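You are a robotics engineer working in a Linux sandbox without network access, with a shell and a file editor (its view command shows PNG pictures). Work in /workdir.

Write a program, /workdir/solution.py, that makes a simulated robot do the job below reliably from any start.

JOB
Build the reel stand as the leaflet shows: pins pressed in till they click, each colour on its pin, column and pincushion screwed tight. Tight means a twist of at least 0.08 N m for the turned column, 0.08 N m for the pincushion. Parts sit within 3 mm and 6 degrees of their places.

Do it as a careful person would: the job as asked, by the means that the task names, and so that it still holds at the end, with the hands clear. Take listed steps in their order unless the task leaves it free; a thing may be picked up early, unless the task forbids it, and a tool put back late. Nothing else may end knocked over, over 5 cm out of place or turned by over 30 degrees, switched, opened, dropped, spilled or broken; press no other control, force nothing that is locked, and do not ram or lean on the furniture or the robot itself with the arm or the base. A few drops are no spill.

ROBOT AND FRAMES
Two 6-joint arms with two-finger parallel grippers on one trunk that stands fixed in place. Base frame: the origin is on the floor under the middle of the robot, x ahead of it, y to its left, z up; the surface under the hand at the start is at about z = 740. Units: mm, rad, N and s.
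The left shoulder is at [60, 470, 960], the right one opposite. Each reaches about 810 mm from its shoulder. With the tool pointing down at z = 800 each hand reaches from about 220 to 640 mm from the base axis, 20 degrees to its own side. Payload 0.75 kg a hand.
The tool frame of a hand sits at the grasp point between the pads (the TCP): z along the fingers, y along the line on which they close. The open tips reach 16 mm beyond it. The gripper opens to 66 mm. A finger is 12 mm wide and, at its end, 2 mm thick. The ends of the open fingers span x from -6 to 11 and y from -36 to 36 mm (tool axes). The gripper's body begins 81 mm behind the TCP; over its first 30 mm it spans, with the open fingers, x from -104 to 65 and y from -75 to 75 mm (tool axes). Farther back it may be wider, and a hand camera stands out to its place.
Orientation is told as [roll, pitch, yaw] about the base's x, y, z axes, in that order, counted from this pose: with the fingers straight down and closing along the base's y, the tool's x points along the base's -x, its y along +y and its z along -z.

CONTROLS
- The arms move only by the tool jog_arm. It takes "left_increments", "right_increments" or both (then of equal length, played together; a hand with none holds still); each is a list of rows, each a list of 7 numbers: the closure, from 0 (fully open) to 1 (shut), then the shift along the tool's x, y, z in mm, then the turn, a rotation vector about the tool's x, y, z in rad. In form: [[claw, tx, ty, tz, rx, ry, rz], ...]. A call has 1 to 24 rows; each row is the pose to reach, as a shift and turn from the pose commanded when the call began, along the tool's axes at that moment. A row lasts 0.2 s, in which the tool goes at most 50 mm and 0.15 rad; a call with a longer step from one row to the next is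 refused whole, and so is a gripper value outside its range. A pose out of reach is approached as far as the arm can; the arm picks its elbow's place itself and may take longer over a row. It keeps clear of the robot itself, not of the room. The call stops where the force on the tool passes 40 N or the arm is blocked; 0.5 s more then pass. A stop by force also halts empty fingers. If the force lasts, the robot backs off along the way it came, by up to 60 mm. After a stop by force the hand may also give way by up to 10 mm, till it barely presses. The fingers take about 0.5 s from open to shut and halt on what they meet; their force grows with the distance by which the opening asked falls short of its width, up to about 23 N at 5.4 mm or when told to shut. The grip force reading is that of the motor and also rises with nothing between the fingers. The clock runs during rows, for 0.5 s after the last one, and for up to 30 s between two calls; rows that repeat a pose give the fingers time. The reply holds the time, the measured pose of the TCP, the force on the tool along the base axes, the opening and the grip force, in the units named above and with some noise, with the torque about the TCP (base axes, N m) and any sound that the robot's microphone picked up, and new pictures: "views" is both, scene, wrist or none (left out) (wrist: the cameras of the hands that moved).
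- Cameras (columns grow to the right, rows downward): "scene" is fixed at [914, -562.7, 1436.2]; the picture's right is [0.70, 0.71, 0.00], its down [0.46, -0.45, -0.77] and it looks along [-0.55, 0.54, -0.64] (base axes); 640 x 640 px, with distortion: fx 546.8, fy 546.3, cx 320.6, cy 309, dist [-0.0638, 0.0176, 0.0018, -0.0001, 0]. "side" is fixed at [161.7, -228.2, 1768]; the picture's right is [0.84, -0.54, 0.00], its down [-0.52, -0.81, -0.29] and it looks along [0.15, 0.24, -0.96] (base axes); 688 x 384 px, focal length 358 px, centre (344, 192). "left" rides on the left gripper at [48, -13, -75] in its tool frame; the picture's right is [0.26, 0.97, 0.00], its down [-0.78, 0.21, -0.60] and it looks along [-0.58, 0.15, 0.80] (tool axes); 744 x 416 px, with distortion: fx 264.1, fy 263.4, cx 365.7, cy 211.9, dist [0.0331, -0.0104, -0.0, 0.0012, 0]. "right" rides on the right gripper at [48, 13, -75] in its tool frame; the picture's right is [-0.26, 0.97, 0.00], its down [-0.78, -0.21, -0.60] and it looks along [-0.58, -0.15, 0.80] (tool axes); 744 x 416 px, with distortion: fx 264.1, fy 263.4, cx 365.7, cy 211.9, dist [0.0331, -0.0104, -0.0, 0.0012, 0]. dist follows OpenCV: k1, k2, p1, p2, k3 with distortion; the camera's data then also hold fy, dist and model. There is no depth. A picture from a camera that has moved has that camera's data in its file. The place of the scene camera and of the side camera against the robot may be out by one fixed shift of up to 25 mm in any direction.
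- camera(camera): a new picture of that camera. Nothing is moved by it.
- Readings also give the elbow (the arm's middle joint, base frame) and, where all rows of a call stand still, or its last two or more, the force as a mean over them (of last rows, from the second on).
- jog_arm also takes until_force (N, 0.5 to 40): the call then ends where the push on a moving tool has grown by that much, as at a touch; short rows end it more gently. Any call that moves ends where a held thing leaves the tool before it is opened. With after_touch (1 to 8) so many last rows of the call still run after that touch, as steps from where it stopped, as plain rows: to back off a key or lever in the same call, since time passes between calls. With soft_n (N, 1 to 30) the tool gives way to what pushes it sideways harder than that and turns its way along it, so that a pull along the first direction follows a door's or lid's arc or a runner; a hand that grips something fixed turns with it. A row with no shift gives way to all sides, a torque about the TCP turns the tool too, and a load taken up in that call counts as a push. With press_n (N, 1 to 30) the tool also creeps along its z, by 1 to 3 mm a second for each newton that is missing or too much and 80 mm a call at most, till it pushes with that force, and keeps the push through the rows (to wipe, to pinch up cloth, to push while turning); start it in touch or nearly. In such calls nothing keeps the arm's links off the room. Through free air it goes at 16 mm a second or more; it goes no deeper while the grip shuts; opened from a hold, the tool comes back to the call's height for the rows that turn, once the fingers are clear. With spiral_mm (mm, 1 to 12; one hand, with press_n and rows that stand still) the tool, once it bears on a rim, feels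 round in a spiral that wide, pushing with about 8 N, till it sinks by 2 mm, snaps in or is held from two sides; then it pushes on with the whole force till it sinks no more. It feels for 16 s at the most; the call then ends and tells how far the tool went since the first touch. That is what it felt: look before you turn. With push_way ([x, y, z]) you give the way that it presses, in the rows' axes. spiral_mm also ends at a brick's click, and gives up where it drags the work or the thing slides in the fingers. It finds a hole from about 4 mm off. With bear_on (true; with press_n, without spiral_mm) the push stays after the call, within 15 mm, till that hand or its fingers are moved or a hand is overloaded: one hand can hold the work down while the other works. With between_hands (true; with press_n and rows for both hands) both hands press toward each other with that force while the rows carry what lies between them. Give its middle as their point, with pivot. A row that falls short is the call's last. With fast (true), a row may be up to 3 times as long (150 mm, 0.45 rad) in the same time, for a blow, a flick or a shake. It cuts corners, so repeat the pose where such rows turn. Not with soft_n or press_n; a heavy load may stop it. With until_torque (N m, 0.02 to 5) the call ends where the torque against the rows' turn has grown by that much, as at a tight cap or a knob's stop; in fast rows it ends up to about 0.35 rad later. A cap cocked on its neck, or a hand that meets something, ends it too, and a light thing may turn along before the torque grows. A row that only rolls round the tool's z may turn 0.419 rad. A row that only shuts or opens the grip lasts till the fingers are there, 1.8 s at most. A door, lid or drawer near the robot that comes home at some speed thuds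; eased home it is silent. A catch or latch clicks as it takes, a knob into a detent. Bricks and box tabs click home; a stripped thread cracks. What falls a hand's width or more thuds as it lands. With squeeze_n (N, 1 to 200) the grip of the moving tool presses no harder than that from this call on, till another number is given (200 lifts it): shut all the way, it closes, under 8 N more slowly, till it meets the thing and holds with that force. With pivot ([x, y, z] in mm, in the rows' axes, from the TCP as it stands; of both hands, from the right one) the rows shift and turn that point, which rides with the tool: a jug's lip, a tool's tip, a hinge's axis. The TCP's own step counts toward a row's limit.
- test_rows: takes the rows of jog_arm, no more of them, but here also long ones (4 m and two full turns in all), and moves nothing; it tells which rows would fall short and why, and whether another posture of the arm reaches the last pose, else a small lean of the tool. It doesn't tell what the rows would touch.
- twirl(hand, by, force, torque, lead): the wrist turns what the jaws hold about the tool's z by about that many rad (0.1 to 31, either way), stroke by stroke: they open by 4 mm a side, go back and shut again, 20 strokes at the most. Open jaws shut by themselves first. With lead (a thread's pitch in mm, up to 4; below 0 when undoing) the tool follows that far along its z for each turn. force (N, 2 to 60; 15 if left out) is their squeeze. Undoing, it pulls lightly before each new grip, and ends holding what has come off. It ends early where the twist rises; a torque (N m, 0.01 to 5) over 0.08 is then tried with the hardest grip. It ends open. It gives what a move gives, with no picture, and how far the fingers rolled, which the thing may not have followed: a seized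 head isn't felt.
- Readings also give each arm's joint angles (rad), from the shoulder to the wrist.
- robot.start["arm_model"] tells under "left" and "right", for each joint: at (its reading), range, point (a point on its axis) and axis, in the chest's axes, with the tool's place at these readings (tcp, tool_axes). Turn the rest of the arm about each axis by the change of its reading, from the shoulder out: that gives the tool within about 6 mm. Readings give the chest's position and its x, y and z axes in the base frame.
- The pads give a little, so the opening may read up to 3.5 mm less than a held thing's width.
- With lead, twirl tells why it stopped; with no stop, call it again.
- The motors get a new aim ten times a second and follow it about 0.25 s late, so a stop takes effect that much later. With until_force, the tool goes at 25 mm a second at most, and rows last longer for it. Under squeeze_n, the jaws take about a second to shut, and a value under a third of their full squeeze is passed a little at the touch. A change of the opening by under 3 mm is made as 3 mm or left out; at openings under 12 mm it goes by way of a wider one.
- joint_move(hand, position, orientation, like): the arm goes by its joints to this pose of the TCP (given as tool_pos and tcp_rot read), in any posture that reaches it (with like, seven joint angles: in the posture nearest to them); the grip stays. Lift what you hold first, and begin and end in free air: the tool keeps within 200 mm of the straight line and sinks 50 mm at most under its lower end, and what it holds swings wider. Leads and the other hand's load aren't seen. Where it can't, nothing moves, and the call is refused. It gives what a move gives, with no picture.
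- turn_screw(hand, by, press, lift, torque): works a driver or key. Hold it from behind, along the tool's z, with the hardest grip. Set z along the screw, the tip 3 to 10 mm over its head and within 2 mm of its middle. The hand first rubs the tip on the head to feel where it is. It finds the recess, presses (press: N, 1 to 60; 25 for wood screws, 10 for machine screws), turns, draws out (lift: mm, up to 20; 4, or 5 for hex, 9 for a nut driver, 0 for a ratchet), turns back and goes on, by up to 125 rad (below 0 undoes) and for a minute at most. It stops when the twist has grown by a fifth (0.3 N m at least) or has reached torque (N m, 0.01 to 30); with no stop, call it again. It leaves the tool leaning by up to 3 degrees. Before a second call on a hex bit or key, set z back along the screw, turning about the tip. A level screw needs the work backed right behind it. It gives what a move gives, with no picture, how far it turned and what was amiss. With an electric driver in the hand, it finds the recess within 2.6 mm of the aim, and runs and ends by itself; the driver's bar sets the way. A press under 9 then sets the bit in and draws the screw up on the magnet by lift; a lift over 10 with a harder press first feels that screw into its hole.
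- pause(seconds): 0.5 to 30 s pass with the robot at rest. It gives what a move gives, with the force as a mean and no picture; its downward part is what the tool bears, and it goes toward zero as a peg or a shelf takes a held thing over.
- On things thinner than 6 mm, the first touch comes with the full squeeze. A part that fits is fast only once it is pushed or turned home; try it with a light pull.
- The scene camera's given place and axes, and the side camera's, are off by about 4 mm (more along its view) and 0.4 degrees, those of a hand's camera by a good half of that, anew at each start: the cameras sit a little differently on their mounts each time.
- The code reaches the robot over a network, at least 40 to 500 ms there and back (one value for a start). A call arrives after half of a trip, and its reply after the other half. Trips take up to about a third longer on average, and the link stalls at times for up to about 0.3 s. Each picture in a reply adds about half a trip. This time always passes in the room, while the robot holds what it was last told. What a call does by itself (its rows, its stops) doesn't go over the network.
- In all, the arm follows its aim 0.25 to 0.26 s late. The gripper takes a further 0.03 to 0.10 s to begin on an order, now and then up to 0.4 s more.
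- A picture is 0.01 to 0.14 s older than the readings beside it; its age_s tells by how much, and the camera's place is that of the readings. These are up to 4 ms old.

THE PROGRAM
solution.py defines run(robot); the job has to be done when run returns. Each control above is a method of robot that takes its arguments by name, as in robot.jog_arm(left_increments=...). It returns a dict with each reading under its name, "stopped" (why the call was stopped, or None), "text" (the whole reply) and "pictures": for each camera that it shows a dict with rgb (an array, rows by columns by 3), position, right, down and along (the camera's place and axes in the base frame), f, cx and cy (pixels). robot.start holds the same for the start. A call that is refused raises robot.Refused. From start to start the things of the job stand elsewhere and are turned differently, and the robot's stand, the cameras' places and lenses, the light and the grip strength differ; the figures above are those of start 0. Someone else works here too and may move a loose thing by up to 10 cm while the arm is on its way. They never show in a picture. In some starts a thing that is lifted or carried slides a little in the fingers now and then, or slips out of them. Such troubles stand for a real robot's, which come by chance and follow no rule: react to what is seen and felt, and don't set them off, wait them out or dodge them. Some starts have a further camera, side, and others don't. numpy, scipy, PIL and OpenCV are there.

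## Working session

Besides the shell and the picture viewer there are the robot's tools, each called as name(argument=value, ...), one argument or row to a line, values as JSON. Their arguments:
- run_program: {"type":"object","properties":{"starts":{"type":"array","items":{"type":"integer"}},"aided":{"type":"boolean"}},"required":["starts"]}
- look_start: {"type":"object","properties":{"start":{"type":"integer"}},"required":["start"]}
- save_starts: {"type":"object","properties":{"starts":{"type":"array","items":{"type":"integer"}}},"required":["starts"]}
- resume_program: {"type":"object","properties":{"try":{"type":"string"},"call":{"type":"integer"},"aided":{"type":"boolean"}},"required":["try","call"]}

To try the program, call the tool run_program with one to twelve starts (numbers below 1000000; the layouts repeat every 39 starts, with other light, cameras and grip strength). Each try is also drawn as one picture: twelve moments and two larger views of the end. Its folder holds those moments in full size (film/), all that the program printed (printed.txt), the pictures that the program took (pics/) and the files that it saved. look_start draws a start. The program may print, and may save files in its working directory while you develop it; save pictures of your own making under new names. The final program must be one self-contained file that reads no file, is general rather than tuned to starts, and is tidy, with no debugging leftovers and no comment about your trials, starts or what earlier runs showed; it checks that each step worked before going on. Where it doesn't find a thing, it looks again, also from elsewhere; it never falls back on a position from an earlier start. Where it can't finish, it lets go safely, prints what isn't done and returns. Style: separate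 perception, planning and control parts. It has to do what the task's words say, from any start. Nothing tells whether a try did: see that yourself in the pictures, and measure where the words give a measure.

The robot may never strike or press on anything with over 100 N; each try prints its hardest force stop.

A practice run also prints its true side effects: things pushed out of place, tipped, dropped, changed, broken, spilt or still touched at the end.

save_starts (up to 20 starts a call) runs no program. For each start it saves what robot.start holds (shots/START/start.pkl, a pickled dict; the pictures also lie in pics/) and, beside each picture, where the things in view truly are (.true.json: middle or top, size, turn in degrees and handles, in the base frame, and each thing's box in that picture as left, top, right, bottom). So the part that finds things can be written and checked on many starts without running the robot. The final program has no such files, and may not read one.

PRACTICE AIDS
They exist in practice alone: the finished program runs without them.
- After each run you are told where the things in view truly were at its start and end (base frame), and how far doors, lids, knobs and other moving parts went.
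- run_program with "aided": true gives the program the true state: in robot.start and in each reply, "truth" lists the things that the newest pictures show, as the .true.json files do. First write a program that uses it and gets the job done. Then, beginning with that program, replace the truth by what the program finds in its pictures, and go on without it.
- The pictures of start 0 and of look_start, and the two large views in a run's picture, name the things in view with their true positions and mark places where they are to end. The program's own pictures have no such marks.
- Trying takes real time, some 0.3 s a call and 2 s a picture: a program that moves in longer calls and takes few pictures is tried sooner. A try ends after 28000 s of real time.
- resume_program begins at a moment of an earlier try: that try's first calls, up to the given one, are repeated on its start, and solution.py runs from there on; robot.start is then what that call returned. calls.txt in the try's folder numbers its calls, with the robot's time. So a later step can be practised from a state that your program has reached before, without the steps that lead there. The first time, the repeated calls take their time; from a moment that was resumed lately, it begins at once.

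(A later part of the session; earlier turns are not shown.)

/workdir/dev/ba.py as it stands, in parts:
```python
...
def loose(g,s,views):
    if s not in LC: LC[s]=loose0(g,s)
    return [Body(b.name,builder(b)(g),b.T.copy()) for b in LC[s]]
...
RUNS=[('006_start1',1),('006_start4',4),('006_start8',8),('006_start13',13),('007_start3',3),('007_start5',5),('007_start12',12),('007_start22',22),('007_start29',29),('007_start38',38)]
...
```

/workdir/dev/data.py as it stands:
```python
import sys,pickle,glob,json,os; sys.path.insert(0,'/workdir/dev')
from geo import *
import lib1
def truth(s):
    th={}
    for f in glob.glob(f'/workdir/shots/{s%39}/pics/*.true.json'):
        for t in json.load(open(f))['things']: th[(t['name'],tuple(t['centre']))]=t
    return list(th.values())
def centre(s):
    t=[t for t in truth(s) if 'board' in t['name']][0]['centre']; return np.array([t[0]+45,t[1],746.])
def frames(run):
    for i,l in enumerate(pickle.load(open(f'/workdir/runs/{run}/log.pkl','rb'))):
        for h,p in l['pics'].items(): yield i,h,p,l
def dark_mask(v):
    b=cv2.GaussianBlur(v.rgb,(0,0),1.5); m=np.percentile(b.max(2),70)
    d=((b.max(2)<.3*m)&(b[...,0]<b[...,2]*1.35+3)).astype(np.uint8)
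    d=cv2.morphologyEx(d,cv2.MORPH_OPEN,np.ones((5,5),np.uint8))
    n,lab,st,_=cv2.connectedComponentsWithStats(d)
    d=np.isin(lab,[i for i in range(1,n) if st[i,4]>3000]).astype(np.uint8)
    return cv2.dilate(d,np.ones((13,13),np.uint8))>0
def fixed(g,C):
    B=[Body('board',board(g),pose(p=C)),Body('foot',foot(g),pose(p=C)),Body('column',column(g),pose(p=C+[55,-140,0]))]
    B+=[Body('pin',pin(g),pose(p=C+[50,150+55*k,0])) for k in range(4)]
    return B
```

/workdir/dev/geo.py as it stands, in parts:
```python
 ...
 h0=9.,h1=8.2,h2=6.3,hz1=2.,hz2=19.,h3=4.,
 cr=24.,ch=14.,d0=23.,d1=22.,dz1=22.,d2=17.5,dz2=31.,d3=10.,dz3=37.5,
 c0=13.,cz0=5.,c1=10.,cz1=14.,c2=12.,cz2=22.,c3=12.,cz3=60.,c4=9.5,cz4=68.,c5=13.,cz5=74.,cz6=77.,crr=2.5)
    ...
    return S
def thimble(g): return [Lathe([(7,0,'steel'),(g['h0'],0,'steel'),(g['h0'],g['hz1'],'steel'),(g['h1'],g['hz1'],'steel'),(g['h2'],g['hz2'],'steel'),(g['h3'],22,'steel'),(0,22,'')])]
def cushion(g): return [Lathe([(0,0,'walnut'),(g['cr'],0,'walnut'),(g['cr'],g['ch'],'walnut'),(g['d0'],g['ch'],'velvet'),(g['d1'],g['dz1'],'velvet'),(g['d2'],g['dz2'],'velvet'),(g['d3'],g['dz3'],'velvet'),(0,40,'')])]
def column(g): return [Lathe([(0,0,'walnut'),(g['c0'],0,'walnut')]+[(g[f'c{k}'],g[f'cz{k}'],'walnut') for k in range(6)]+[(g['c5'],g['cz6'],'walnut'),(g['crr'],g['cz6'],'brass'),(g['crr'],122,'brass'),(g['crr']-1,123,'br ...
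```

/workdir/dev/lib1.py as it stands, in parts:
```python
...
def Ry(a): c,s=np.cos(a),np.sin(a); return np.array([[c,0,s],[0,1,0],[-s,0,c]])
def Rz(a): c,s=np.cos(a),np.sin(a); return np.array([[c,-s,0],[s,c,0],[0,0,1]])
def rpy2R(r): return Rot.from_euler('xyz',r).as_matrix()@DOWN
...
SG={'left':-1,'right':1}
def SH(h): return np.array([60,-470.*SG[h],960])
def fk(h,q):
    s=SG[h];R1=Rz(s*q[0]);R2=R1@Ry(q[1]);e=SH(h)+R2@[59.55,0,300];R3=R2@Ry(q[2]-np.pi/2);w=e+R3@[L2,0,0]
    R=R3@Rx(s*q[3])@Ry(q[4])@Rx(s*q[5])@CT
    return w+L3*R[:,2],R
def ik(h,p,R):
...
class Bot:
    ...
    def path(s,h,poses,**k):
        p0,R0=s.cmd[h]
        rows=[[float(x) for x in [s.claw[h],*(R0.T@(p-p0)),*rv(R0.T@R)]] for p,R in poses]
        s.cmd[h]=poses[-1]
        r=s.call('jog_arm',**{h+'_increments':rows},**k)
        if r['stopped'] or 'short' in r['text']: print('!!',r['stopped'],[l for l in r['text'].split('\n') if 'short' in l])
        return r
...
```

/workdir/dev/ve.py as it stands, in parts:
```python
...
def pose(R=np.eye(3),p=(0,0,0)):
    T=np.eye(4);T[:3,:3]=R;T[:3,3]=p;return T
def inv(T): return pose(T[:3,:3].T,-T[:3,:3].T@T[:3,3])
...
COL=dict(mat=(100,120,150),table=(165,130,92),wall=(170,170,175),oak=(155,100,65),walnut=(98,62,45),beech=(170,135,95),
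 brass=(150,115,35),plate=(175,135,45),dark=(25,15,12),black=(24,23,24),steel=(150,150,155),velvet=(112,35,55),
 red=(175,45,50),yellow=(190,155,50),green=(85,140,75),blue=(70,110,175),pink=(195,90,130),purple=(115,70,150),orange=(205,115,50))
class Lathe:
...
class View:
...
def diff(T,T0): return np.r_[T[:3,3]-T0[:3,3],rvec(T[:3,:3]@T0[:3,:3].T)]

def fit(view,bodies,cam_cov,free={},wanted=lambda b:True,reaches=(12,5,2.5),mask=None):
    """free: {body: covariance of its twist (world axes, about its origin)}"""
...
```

View /workdir/v/a.png

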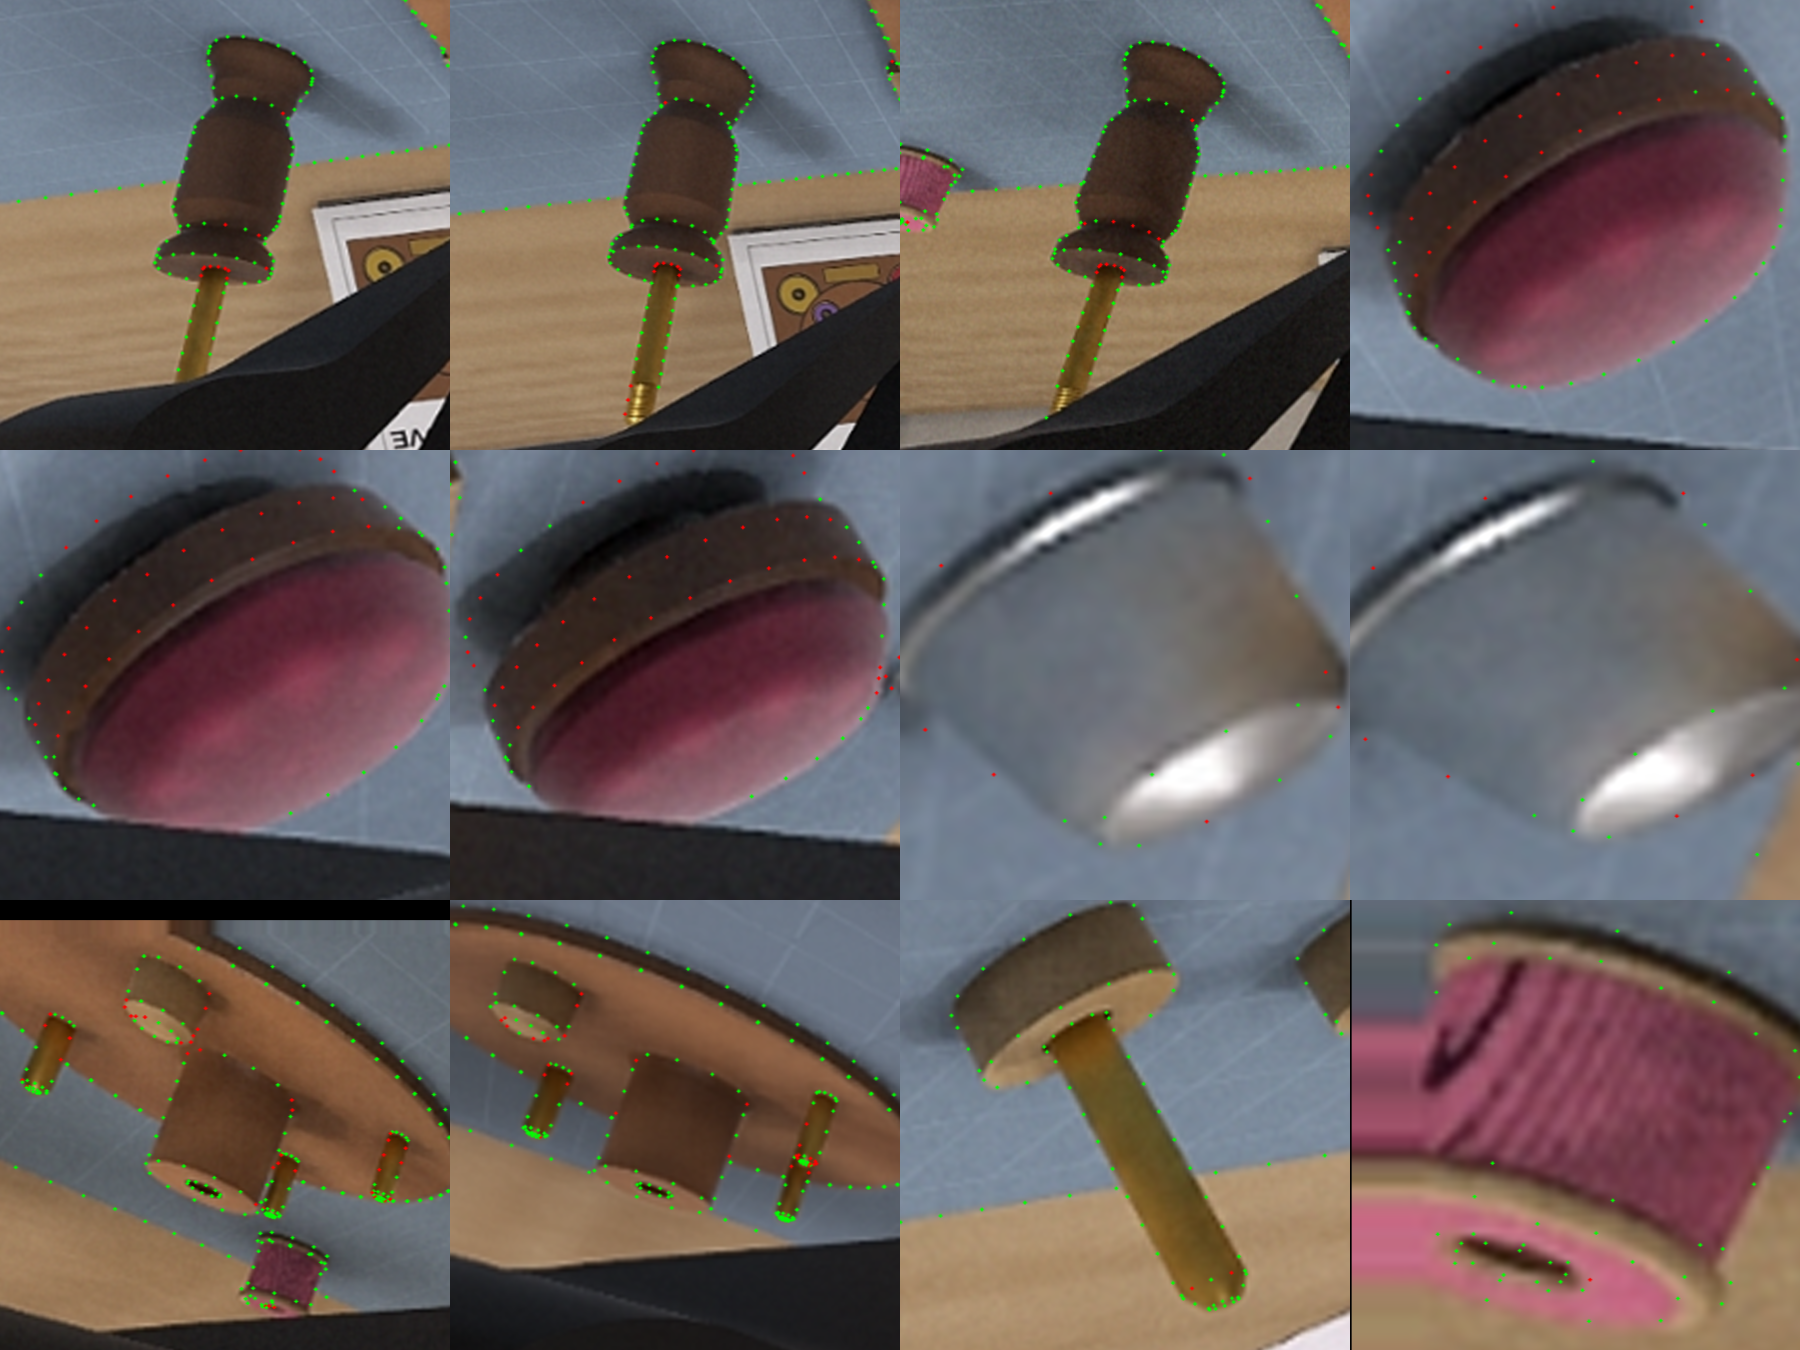

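View /workdir/v/b.png

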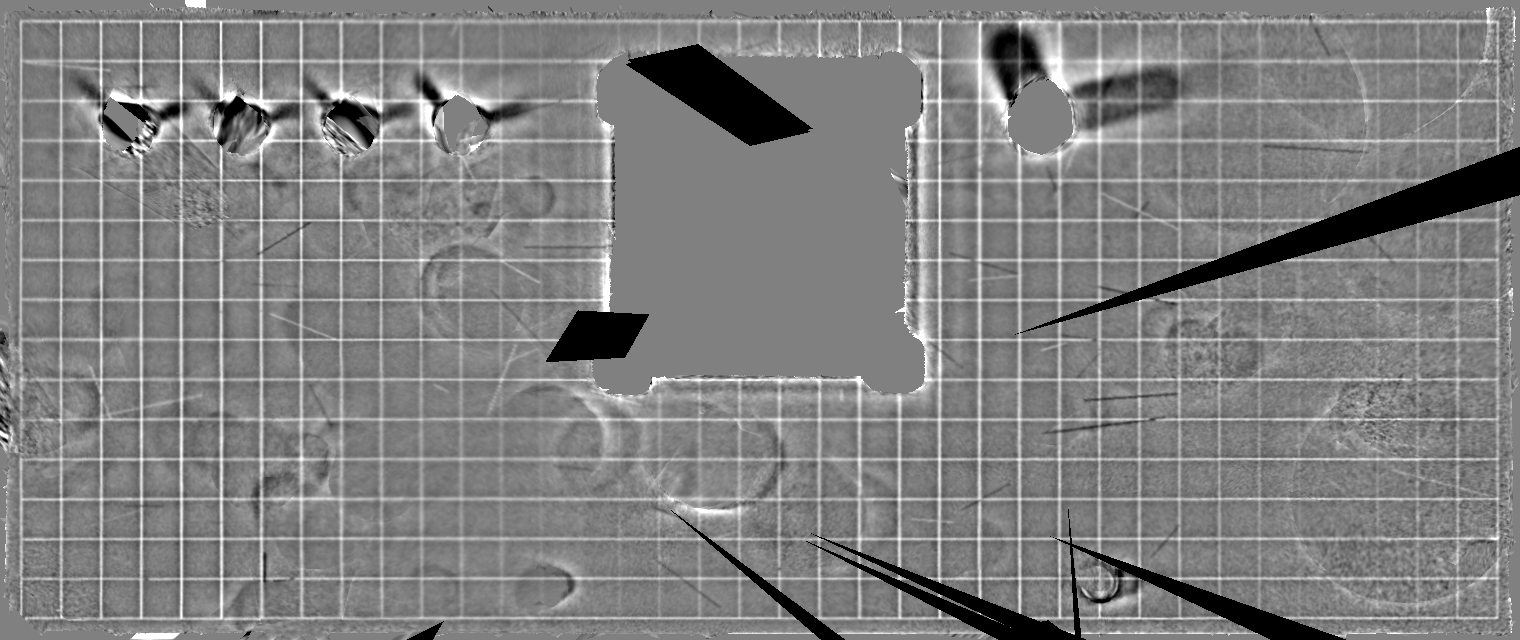

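```bash
cd /workdir/dev; python3 - <<'E'
s=open('geo.py').read()
s=s.replace(" cr=24.,ch=14.,d0=23.,d1=22.,dz1=22.,d2=17.5,dz2=31.,d3=10.,dz3=37.5,"," e0=11.,ez0=12.,e1=24.,ez1=21.,e2=22.,e3=21.5,ez3=27.,e4=17.5,ez4=33.5,e5=10.,ez5=38.,ez6=40.,c6=10.5,cz7=8.,")
a=s.index("def cushion");b=s.index("def column")
s=s[:a]+"def cushion(g): return [Lathe([(0,0,'walnut'),(g['e0'],0,'walnut'),(g['e0'],g['ez0'],'walnut'),(g['e1'],g['ez0'],'walnut'),(g['e1'],g['ez1'],'walnut'),(g['e2'],g['ez1'],'velvet'),(g['e3'],g['ez3'],'velvet'),(g['e4'],g['ez4'],'velvet'),(g['e5'],g['ez5'],'velvet'),(0,g['ez6'],'')])]\n"+s[b:]
s=s.replace("(g['h0'],g['hz1'],'steel'),(g['h1'],g['hz1'],'steel')","(g['h0'],g['hz1'],'steel'),(g['h1'],g['hz1'],'mirror')")
open('geo.py','w').write(s)
s=open('ve.py').read()
s=s.replace("steel=(150,150,155)","steel=(175,175,180),mirror=(135,140,155)")
open('ve.py','w').write(s)
E
export OMP_NUM_THREADS=1 OPENBLAS_NUM_THREADS=1; python3 ba.py 3,2.5,2,1.5,1.5,1.5 h0=9 h1=8 h2=6.3 hz1=1.8 hz2=20.5 h3=3.5 gc=1 gh=17.5 | tail -2
cat > kerr.py <<'E'
from ba import *
g,poses=pickle.load(open('ba.pkl','rb'))
D={}
for run,s in RUNS[:4]:
    C=centre(s);prev=None
    for i,h,p,l in frames(run):
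        v=View(p);m=dark_mask(v);B=fixed(g,C);T0=v.T.copy()
        if (i,h) in poses[run]: v.T=poses[run][i,h]
        else: v.T=prev@T0
        E=fit(v,B,np.diag(np.r_[[15]*3,[.06]*3]**2),mask=m,reaches=(10,4,3));prev=v.T@inv(T0)
        r=l['r'];Tt=pose(lib1.rpy2R(r[h+'_tcp_rot']),r[h+'_tool_pos']);M=inv(Tt)@T0
        D.setdefault(s,[]).append((T0,v.T,E.cov,M,l))
pickle.dump(D,open('kerr.pkl','wb'))
for s in (1,4):
  M=np.mean([x[3] for x in D[s]],0);print(M[:3])
  for T0,T,cov,_,l in D[s][:22]:
    a=T0@inv(M);b=T@inv(M);q=lib1.ik('right',a[:3,3],a[:3,:3]);q2=lib1.ik('right',b[:3,3],b[:3,:3]);d=diff(b,a)
    print(q.round(2),d[:3].round(1),np.degrees(d[3:]).round(1),((q2-q)*1000).round(0))
E
python3 kerr.py | sed 's/  */ /g'
```

```text
1.5 [0.84 0.84 0.81 0.85 0.83 0.85 0.77 0.86 0.85 0.85] 21
ft=15.37(+0.00) fch=1.21(+0.00) bx=45.12(+0.00) br=12.38(-0.01) bh=25.24(+0.00) bc=0.43(-0.01) hr=3.26(-0.00) sr=2.39(-0.00) sh=28.48(+0.00) px0=-64.01(+0.00) px1=-51.96(+0.00) py=22.28(+0.00) kh=5.78(+0.00) kw=6.63(+0.00) kl=14.30(-0.00) kg=1.32(-0.00) or_=9.88(+0.00) oh=12.12(+0.00) oi=3.39(-0.00) pc=3.14(+0.02) pt=1.47(+0.01) Lf=3.23(+0.00) Lt=15.74(+0.00) Ll=14.95(+0.00) Li=4.96(+0.00) Lb=3.49(-0.00) Sf=3.36(+0.00) St=10.18(+0.00) Sl=9.40(-0.00) Si=4.37(+0.00) Sb=3.00(+0.00) tr=51.90(+0.01) tt=4.74(-0.01) tc=-0.05(+0.00) ur=11.13(-0.00) uh=37.62(-0.00) ub=3.31(+0.00) tp=36.91(-0.00) tpr=2.13(+0.00) tph=25.24(-0.01) gr=5.82(-0.00) gh=17.11(-0.02) gc=0.70(-0.03) tyaw=-0.03(+0.01) h0=9.72(-0.01) h1=9.81(+0.00) h2=5.97(-0.00) hz1=3.20(-0.01) hz2=20.86(+0.01) h3=1.39(-0.14) e0=18.51(+0.32) ez0=12.00(+0.04) e1=23.69(+0.00) ez1=22.39(-0.01) e2=20.89(-0.04) e3=22.21(+0.01) ez3=27.05(-0.01) e4=18.24(-0.00) ez4=34.72(-0.01) e5=15.27(+0.89) ez5=36.59(-0.33) ez6=40.00(-0.00) c6=10.50(+0.00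) cz7=8.00(+0.00) c0=13.71(+0.00) cz0=2.79(+0.01) c1=8.81(-0.00) cz1=19.79(+0.00) c2=12.16(+0.00) cz2=30.20(-0.00) c3=12.28(+0.00) cz3=57.89(-0.00) c4=9.14(-0.00) cz4=64.92(+0.01) c5=12.78(+0.00) cz5=71.68(-0.00) cz6=75.91(+0.00) crr=2.85(+0.00)
[[ -0.26 -0.78 -0.58 47.79]
 [ 0.97 -0.21 -0.15 12.46]
 [ -0. -0.6 0.8 -75.16]]
[ 0.8 1.14 0.41 -0. 1.6 -0.08] [-2.3 1.3 1.7] [-2. -2.1 -2.8] [ 21. -4. 3. -50. 3. 70.]
[ 0.74 0.73 1.25 -0.1 1.05 0.55] [-2.8 3.1 2.1] [-1.3 -1.8 -1.5] [ 23. -5. 4. -50. 0. 70.]
[ 0.52 0.72 1.38 0.77 0.81 -1.42] [-6. -1.2 -4.3] [-2.2 0.7 -0.7] [ 14. -7. 12. -52. -6. 60.]
[ 0.86 0.72 1.42 -0.75 0.6 1.21] [-6.4 8.8 2.4] [ 0.6 -1.4 -0.2] [ 26. -1. 5. -55. 2. 74.]
[ 0.62 0.6 1.47 0.3 0.76 -0.69] [-4.8 -0.3 -0.6] [-1.6 -0.3 -1.1] [ 18. -10. 14. -53. -6. 67.]
[0.63 0.91 0.82 0. 1.39 0.06] [-2.3 1.2 1.6] [-2. -1.8 -2.2] [ 20. -11. 17. -48. -8. 67.]
[ 0.86 0.75 1.26 -0.4 0.68 0.71] [-6.3 6.5 1.9] [ 0.1 -1.3 -0.9] [ 26. -3. 7. -58. 0. 76.]
[ 0.86 0.64 1.4 -0.52 0.74 1. ] [-5.1 7.6 2.8] [ 0.3 -1.7 -0.8] [ 26. -0. 2. -53. 2. 74.]
[ 0.78 0.69 1.17 0.23 1.06 -0.75] [-3.2 -1.2 -1. ] [-2. -1. -1.9] [ 19. -8. 13. -55. -5. 69.]
[ 0.62 0.46 1.76 0.53 0.48 -0.85] [-6.9 0.7 -1.4] [-1.1 0.1 -0.6] [ 19. -10. 16. -57. -9. 70.]
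[ 0.61 0.48 1.73 0.82 0.52 -1.26] [-7.8 0. -3.2] [-1.5 0.6 -0.6] [ 19. -9. 15. -59. -11. 73.]
[ 0.81 0.51 1.49 -0.08 0.75 0.19] [-4.9 2.8 1.2] [-0.6 -1.1 -1.1] [ 23. -7. 10. -53. -3. 71.]
[ 0.71 0.52 1.56 0.6 0.66 -1.04] [-5.6 -0.7 -2.9] [-1.7 0.2 -1. ] [ 18. -7. 11. -57. -6. 71.]
[ 0.79 0.56 1.51 -0.5 0.65 0.89] [-5.2 7.2 2.4] [ 0.2 -1.4 -0.6] [ 26. -3. 5. -54. 1. 74.]
[ 0.79 0.68 1.44 -0.08 0.55 0.15] [-6.2 3.8 0.9] [-0.4 -0.8 -0.8] [ 23. -7. 12. -58. -4. 76.]
[ 0.79 0.69 1.44 -0.07 0.56 0.14] [-6.3 3.6 0.7] [-0.5 -0.8 -0.8] [ 22. -7. 13. -58. -5. 76.]
[ 0.78 0.69 1.43 -0.06 0.56 0.17] [-6. 3.6 0.9] [-0.5 -0.7 -0.8] [ 22. -7. 12. -56. -4. 74.]
[ 0.78 0.69 1.43 -0.07 0.58 0.19] [-6. 3.7 0.9] [-0.5 -0.8 -0.9] [ 23. -7. 11. -58. -3. 76.]
[ 0.78 0.69 1.43 -0.08 0.58 0.17] [-6.1 3.7 0.9] [-0.5 -0.8 -0.9] [ 23. -7. 11. -57. -3. 76.]
[ 0.78 0.69 1.43 -0.08 0.58 0.14] [-5.8 3.6 0.9] [-0.5 -0.8 -0.9] [ 22. -7. 11. -57. -4. 75.]
[ 0.78 0.69 1.44 -0.08 0.57 0.14] [-6.1 3.4 0.8] [-0.5 -0.8 -0.9] [ 22. -7. 13. -58. -5. 76.]
[ 0.79 0.69 1.44 -0.09 0.56 0.14] [-6.1 3.7 0.9] [-0.5 -0.8 -0.8] [ 23. -7. 12. -59. -4. 77.]
[[ -0.26 -0.78 -0.58 47.69]
 [ 0.97 -0.21 -0.15 12.4 ]
 [ 0. -0.6 0.8 -75.13]]
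[ 0.68 0.85 0.97 -0.09 1.19 0.53] [-1.6 0.9 3.9] [-0.4 -0.7 -0.5] [ 8. -11. 9. -16. -1. 22.]
[ 0.48 0.85 1.14 0.69 0.89 -1.29] [-2.3 -2.5 0.8] [-0.7 0.3 -0.5] [ 2. -12. 15. -16. -2. 19.]
[ 0.8 0.85 1.18 -0.65 0.68 1.08] [-4.4 2.9 3.3] [ 0.3 -0.6 0. ] [ 11. -13. 19. -22. -6. 30.]
[ 0.57 0.72 1.25 0.27 0.85 -0.64] [-1.6 -1.3 2.8] [-0.4 -0.2 -0.4] [ 3. -12. 12. -15. -2. 18.]
[ 0.8 0.85 1.03 -0.35 0.78 0.64] [-4.1 1.7 3.7] [ 0.1 -0.6 -0.4] [ 11. -15. 20. -22. -6. 30.]
[ 0.8 0.77 1.16 -0.46 0.84 0.91] [-3.6 2.7 4. ] [ 0.2 -0.7 -0.2] [ 11. -12. 12. -19. -3. 27.]
[ 0.73 0.85 0.89 0.21 1.18 -0.72] [-1.2 -1. 2.6] [-0.6 -0.6 -0.8] [ 6. -14. 16. -19. -7. 22.]
[ 0.56 0.57 1.56 0.46 0.56 -0.77] [-2.9 -1.4 2.3] [-0.3 -0.2 -0.3] [ 5. -14. 16. -18. -7. 21.]
[ 0.56 0.59 1.53 0.71 0.58 -1.12] [-3.2 -2.2 1.6] [-0.5 0. -0.4] [ 4. -15. 17. -19. -6. 22.]
[ 0.74 0.64 1.28 -0.07 0.84 0.17] [-3. 0.3 3.6] [-0.1 -0.5 -0.3] [ 8. -14. 15. -15. -5. 21.]
[ 0.66 0.64 1.37 0.55 0.73 -0.97] [-2.4 -1.8 1.5] [-0.5 -0.1 -0.5] [ 4. -13. 15. -18. -6. 21.]
[ 0.74 0.69 1.28 -0.44 0.74 0.81] [-3.6 2.2 3.7] [ 0.2 -0.6 -0.2] [ 10. -13. 15. -19. -4. 26.]
[ 0.8 0.92 0.92 -0.06 1.11 0.24] [-2. 0.6 3.5] [-0.3 -0.7 -0.6] [ 8. -13. 15. -18. -5. 25.]
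[ 0.68 1.02 0.67 -0.14 1.36 0.85] [-1.6 1.7 4.2] [-0.4 -0.9 -0.8] [ 10. -12. 11. -18. -3. 26.]
[ 0.71 0.84 1.19 -0.01 0.66 0.03] [-3.5 0.3 2.9] [-0.1 -0.4 -0.4] [ 8. -15. 20. -20. -8. 27.]
[0.71 0.83 1.2 0. 0.66 0.03] [-2.8 -0. 3.2] [-0.1 -0.5 -0.3] [ 7. -15. 20. -18. -10. 23.]
[ 0.71 0.83 1.2 -0.01 0.65 0.02] [-3.3 0.3 3. ] [-0.1 -0.4 -0.4] [ 8. -15. 20. -19. -9. 25.]
[ 0.71 0.83 1.2 -0. 0.65 0.01] [-3.4 0.4 3.2] [-0.1 -0.4 -0.4] [ 8. -15. 20. -20. -9. 26.]
[ 0.71 0.82 1.2 -0.01 0.64 0.01] [-3.8 0.9 2.8] [-0.1 -0.4 -0.3] [ 9. -14. 20. -20. -9. 27.]
[ 0.71 0.82 1.2 -0.01 0.62 0. ] [-3.5 0.2 3.2] [-0.1 -0.4 -0.4] [ 8. -16. 21. -22. -9. 27.]
[ 0.71 0.82 1.19 -0.02 0.62 -0. ] [-3.6 0.3 3.1] [-0.1 -0.4 -0.4] [ 8. -16. 22. -21. -10. 27.]
[ 0.71 0.82 1.19 -0.02 0.61 -0.03] [-3.7 -0. 3. ] [-0. -0.4 -0.4] [ 7. -16. 23. -21. -10. 28.]
```

```bash
cd /workdir/dev; cat > kerr2.py <<'E'
from ba import *
g,poses=pickle.load(open('ba.pkl','rb'))
if not os.path.exists('kerr2.pkl'):
  D={}
  for run,s in RUNS:
    C=centre(s);prev=None;L=pickle.load(open(f'/workdir/runs/{run}/log.pkl','rb'))
    for i,h,p,l in frames(run):
        if (i,h) not in poses[run] and run[:3]=='007': continue
        v=View(p);m=dark_mask(v);B=fixed(g,C)+loose(g,s,None);T0=v.T.copy()
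        if (i,h) in poses[run]: v.T=poses[run][i,h]
        else: v.T=prev@T0
        free={b:np.diag(np.r_[.4,.4,.05,.002,.002,.02 if b.name=='tier' else 1e-4]**2) for b in B[3:]}
        E=fit(v,B,np.diag(np.r_[[15]*3,[.06]*3]**2),free,mask=m,reaches=(6,3,3));prev=v.T@inv(T0)
        r=l['r'];Tt=pose(lib1.rpy2R(r[h+'_tcp_rot']),r[h+'_tool_pos']);M=inv(Tt)@T0
        qs=[np.array(x['r'][h+'_joint angles'])[[0,1,3,4,5,6]] for x in L[:i+1]]
        play=np.zeros(6)
        for a,b in zip(qs,qs[1:]): play=np.clip(play+(b-a)/.004,-1,1)
        if (E.good>.3).mean()>.6: D.setdefault((s,h),[]).append((T0,v.T,E.cov[:6,:6],M,play))
  pickle.dump(D,open('kerr2.pkl','wb'))
D=pickle.load(open('kerr2.pkl','rb'))
def FK(h,q): p,R=lib1.fk(h,q);return pose(R,p)
def grav(h,q):
    def U(q):
        s=lib1.SG[h];p,R=lib1.fk(h,q);w=p-200*R[:,2];e=lib1.SH(h)+lib1.Rz(s*q[0])@lib1.Ry(q[1])@[59.55,0,300]
        return (.4*(e[2])+.4*(e[2]+w[2])+.2*w[2]+.7*(p-110*R[:,2]-10*R[:,0])[2])*9.81e-3
    return np.array([(U(q+1e-4*np.eye(6)[j])-U(q))/1e-4 for j in range(6)])
for name,use in (('off',(1,0,0,0,0)),('off+mount',(1,1,0,0,0)),('+base',(1,1,1,0,0)),('+grav',(1,1,1,1,0)),('+play',(1,1,1,1,1))):
  tot=[];
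  for (s,h),F in D.items():
    M=np.mean([x[3] for x in F],0);M=pose(Rotation.from_matrix(M[:3,:3]).as_matrix(),M[:3,3])
    sig=np.r_[[.05]*6,np.array([3,3,3,.006,.006,.006])*use[1],np.array([2,2,2,1e-3,1e-3,1e-3])*use[2],np.array([0,.005,.005,.02,.02,0])*use[3],np.array([.003]*6)*use[4]]+1e-7
    Q=[];
    for T0,T,cov,_,play in F:
        a=T0@inv(M);q=lib1.ik(h,a[:3,3],a[:3,:3]);Q.append((q,grav(h,q),np.linalg.inv(np.linalg.cholesky(cov*2+np.diag([.1]*3+[.001]*3)**2))))
    def res(x):
        out=[]
        for (T0,T,cov,_,play),(q,gq,W) in zip(F,Q):
            P=FK(h,q+x[:6]+x[18:24]*gq+x[24:30]*play)@pose(rot(x[9:12]),x[6:9])@M;P=pose(rot(x[15:18]),x[12:15])@P
            d=diff(T,P);out.append((W@d,diff(T@inv(M),P@inv(M)),np.sqrt(np.trace(cov[:3,:3]))))
        return out
    from scipy.optimize import least_squares
    r=least_squares(lambda z:np.r_[np.concatenate([o[0] for o in res(z*sig)]),z],np.zeros(30),loss='soft_l1',max_nfev=12);x=r.x*sig
    o=res(x);e=np.array([k[1] for k in o if k[2]<.6]);tot+=list(e)
    if name=='+play': print(s,h[0],len(F),(x[:6]*1e3).round(),x[6:9].round(1),(x[9:12]*1e3).round(),x[12:15].round(1),(x[19:23]*1e3).round(1),(x[24:]*1e3).round(1),(np.concatenate([k[0] for k in o])**2).mean().round(1))
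  tot=np.array(tot);print(name,len(tot),tot[:,:3].std(0),np.degrees(tot[:,3:].std(0)))
E
python3 kerr2.py | sed 's/  */ /g'
```

```text
off 236 [1.05 1.05 0.77] [0.21 0.3 0.17]
off+mount 236 [0.55 0.68 0.59] [0.13 0.19 0.14]
+base 236 [0.56 0.58 0.54] [0.13 0.21 0.14]
+grav 236 [0.58 0.66 0.56] [0.18 0.29 0.19]
1 r 27 [ 15. -2. 7. -49. -8. 61.] [ 2.6 1.3 -1.8] [0. 1. 1.] [-0.1 1.2 0.6] [-0.2 0.8 -3.7 -3.7] [ 0.2 0.2 0.1 -0.1 0. -0. ] 0.7
4 r 27 [ 6. 3. 6. -16. -6. 21.] [ 1. 0.4 -4.1] [0. 1. 0.] [-0.3 -0.9 -0.2] [0.1 2. 3.5 1.6] [ 0. -0. -0.1 -0.3 -0.2 -0.3] 0.5
8 r 27 [ -9. 3. -4. 11. 15. -42.] [-0.3 -0.2 0.2] [-1. 0. -1.] [0.2 0. 0. ] [-0.5 0.1 0.6 -0.7] [-0.1 0. 0.1 0.1 -0. -0. ] 19.0
13 r 27 [ 0. 6. -12. 1. 25. -82.] [-0.1 -0.5 0.2] [-1. 0. -1.] [ 0.3 -0.1 0. ] [-0.5 0.4 0.4 -0.9] [-0.1 0. 0.1 -0. -0. 0. ] 8.5
3 r 15 [-0. -1. 1. 2. 6. 17.] [-0.8 2. 2.1] [-3. -0. 0.] [ 2.2 -0.9 -1.9] [-0.4 1. 0.8 5. ] [ 0.1 0.1 -0.2 0.7 -0.6 0.6] 0.3
3 l 16 [ -3. 6. -8. 9. -12. -60.] [ 0.6 -1.1 2.2] [4. 4. 1.] [-2.5 -0.4 0.2] [ 0.2 0.1 2.8 -0.8] [-0.2 0.2 0.2 -1. -0. -0.8] 0.7
5 r 12 [ -7. 9. -14. 17. 30. 23.] [-1.6 1.5 -0.2] [-3. 0. 0.] [ 0.7 -0.2 -0.1] [ 0.6 0.2 -0.7 1.6] [-0.1 0.3 0.4 -0.2 0.3 0.1] 2.9
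5 l 16 [ 19. 1. -4. -68. 12. 20.] [ 0. 0.4 -0.4] [-4. -0. -0.] [ 0.3 -0.9 0.2] [-0.9 0.6 1.5 -1.1] [-0.1 -0.4 0.3 0.1 -0.2 -0.3] 13.2
12 r 7 [-17. -28. 24. 61. -45. -93.] [-0.7 0.5 0.6] [-1. -0. -1.] [-2.4 -0.7 -0.2] [-2.1 1.4 -2.6 7.7] [ 0.8 -0.4 0.1 -0.2 0.2 0.2] 2.2
12 l 5 [ 23. -1. 3. -36. 4. -31.] [ 0.1 -0.1 -0.1] [-0. -0. 0.] [-0. -0. 0.] [ 0.2 -0.1 0.3 -0.3] [ 0. -0. 0. -0. -0. 0.] 101.3
22 r 14 [-18. -21. 20. 62. -32. -20.] [ 1.4 -0.9 -0.2] [-0. -1. -0.] [-0.4 -0.6 0. ] [ 0. -1. -0.9 1.3] [ 0.3 0.1 -0.3 -0.2 0.3 -0.1] 10.0
22 l 16 [ -8. -26. 27. 42. -31. 15.] [ 1.4 -0.2 -0.7] [ 0. -1. -0.] [-0.4 0.3 0.1] [-0.6 -1.4 -0.4 -0.3] [ 0.3 0.1 -0.2 -0. 0.2 -0. ] 16.2
29 r 9 [ 2. -6. 2. -7. -11. -64.] [-1.3 1. 3.8] [-0. 1. -1.] [-1.5 0.8 -0.7] [-0.3 0.1 -1.2 -2.9] [-0.4 -0. 0.1 0.6 0.3 0.5] 0.9
29 l 14 [-7. -5. 4. 19. 5. 34.] [ 0.2 -1.3 -0.3] [ 3. 1. -0.] [0. 1.2 0.6] [-0.1 0.3 -1.7 0.2] [-0.1 -0. 0.4 0.3 0.6 -0.3] 0.6
38 r 12 [ 10. 4. -2. -22. -19. 19.] [-1. 1.3 0.1] [-6. 2. 0.] [-2.3 0.6 -0.1] [ 0.7 -1.5 -8.8 9.3] [ 0.2 -0.1 -0.8 -0.2 0.1 -0.4] 1.3
38 l 14 [-12. -9. 4. 39. -17. -95.] [-0.8 -2.7 1. ] [-1. -1. 1.] [-0.5 0. -0.2] [-0.1 -0.3 2.7 1.4] [-0.3 0.4 -0.5 0.2 0.4 0. ] 5.7
+play 236 [0.62 0.71 0.57] [0.19 0.3 0.18]
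```

```bash
cd /workdir; ls -la . dev runs; wc -l dev/*.py
```

```text
.:
total 48
drwxr-xr-x  8 agent agent 4096 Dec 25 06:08 .
drwxr-xr-x 22 root  root  4096 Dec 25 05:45 ..
drwxr-xr-x  2 agent agent 4096 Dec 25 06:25 dev
drwxr-xr-x  2 agent agent 4096 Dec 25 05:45 pics
drwxr-xr-x 15 agent agent 4096 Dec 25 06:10 runs
drwxr-xr-x 41 agent agent 4096 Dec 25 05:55 shots
-rw-r--r--  1 agent agent 5507 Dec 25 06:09 solution.py
drwxr-xr-x  3 agent agent 4096 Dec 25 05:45 start0
-rw-r--r--  1 agent agent  536 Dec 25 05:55 tools_m.py
drwxr-xr-x  2 agent agent 4096 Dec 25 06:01 v

dev:
total 106508
drwxr-xr-x 2 agent agent      4096 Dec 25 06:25 .
drwxr-xr-x 8 agent agent      4096 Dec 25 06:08 ..
-rw-r--r-- 1 agent agent     42783 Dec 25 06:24 ba.pkl
-rw-r--r-- 1 agent agent      5823 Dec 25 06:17 ba.py
-rw-r--r-- 1 agent agent      1190 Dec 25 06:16 data.py
-rw-r--r-- 1 agent agent       804 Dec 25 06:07 fric.py
-rw-r--r-- 1 agent agent      3433 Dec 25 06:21 geo.py
-rw-r--r-- 1 agent agent 100932074 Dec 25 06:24 kerr.pkl
-rw-r--r-- 1 agent agent       848 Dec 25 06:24 kerr.py
-rw-r--r-- 1 agent agent    228471 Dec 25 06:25 kerr2.pkl
-rw-r--r-- 1 agent agent      2924 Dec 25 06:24 kerr2.py
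-rw-r--r-- 1 agent agent      1815 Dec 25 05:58 lib0.py
-rw-r--r-- 1 agent agent      3108 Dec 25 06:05 lib1.py
-rw-r--r-- 1 agent agent   7782528 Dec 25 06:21 mat.npy
-rw-r--r-- 1 agent agent       641 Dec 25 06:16 t1.py
-rw-r--r-- 1 agent agent      2504 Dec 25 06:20 t2.py
-rw-r--r-- 1 agent agent     12325 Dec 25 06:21 ve.py

runs:
total 60
drwxr-xr-x 15 agent agent 4096 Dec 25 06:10 .
drwxr-xr-x  8 agent agent 4096 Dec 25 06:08 ..
drwxr-xr-x  3 agent agent 4096 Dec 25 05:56 003_start3
drwxr-xr-x  4 agent agent 4096 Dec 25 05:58 004_start0
drwxr-xr-x  4 agent agent 4096 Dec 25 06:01 005_start0
drwxr-xr-x  4 agent agent 4096 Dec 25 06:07 006_start1
drwxr-xr-x  4 agent agent 4096 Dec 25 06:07 006_start13
drwxr-xr-x  4 agent agent 4096 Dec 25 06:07 006_start4
drwxr-xr-x  4 agent agent 4096 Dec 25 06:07 006_start8
drwxr-xr-x  4 agent agent 4096 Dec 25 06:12 007_start12
drwxr-xr-x  4 agent agent 4096 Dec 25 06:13 007_start22
drwxr-xr-x  4 agent agent 4096 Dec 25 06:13 007_start29
drwxr-xr-x  4 agent agent 4096 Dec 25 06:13 007_start3
drwxr-xr-x  4 agent agent 4096 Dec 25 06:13 007_start38
drwxr-xr-x  4 agent agent 4096 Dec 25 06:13 007_start5
   92 dev/ba.py
   24 dev/data.py
   14 dev/fric.py
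   41 dev/geo.py
   18 dev/kerr.py
   45 dev/kerr2.py
   34 dev/lib0.py
   59 dev/lib1.py
   13 dev/t1.py
   43 dev/t2.py
  208 dev/ve.py
  591 total
```

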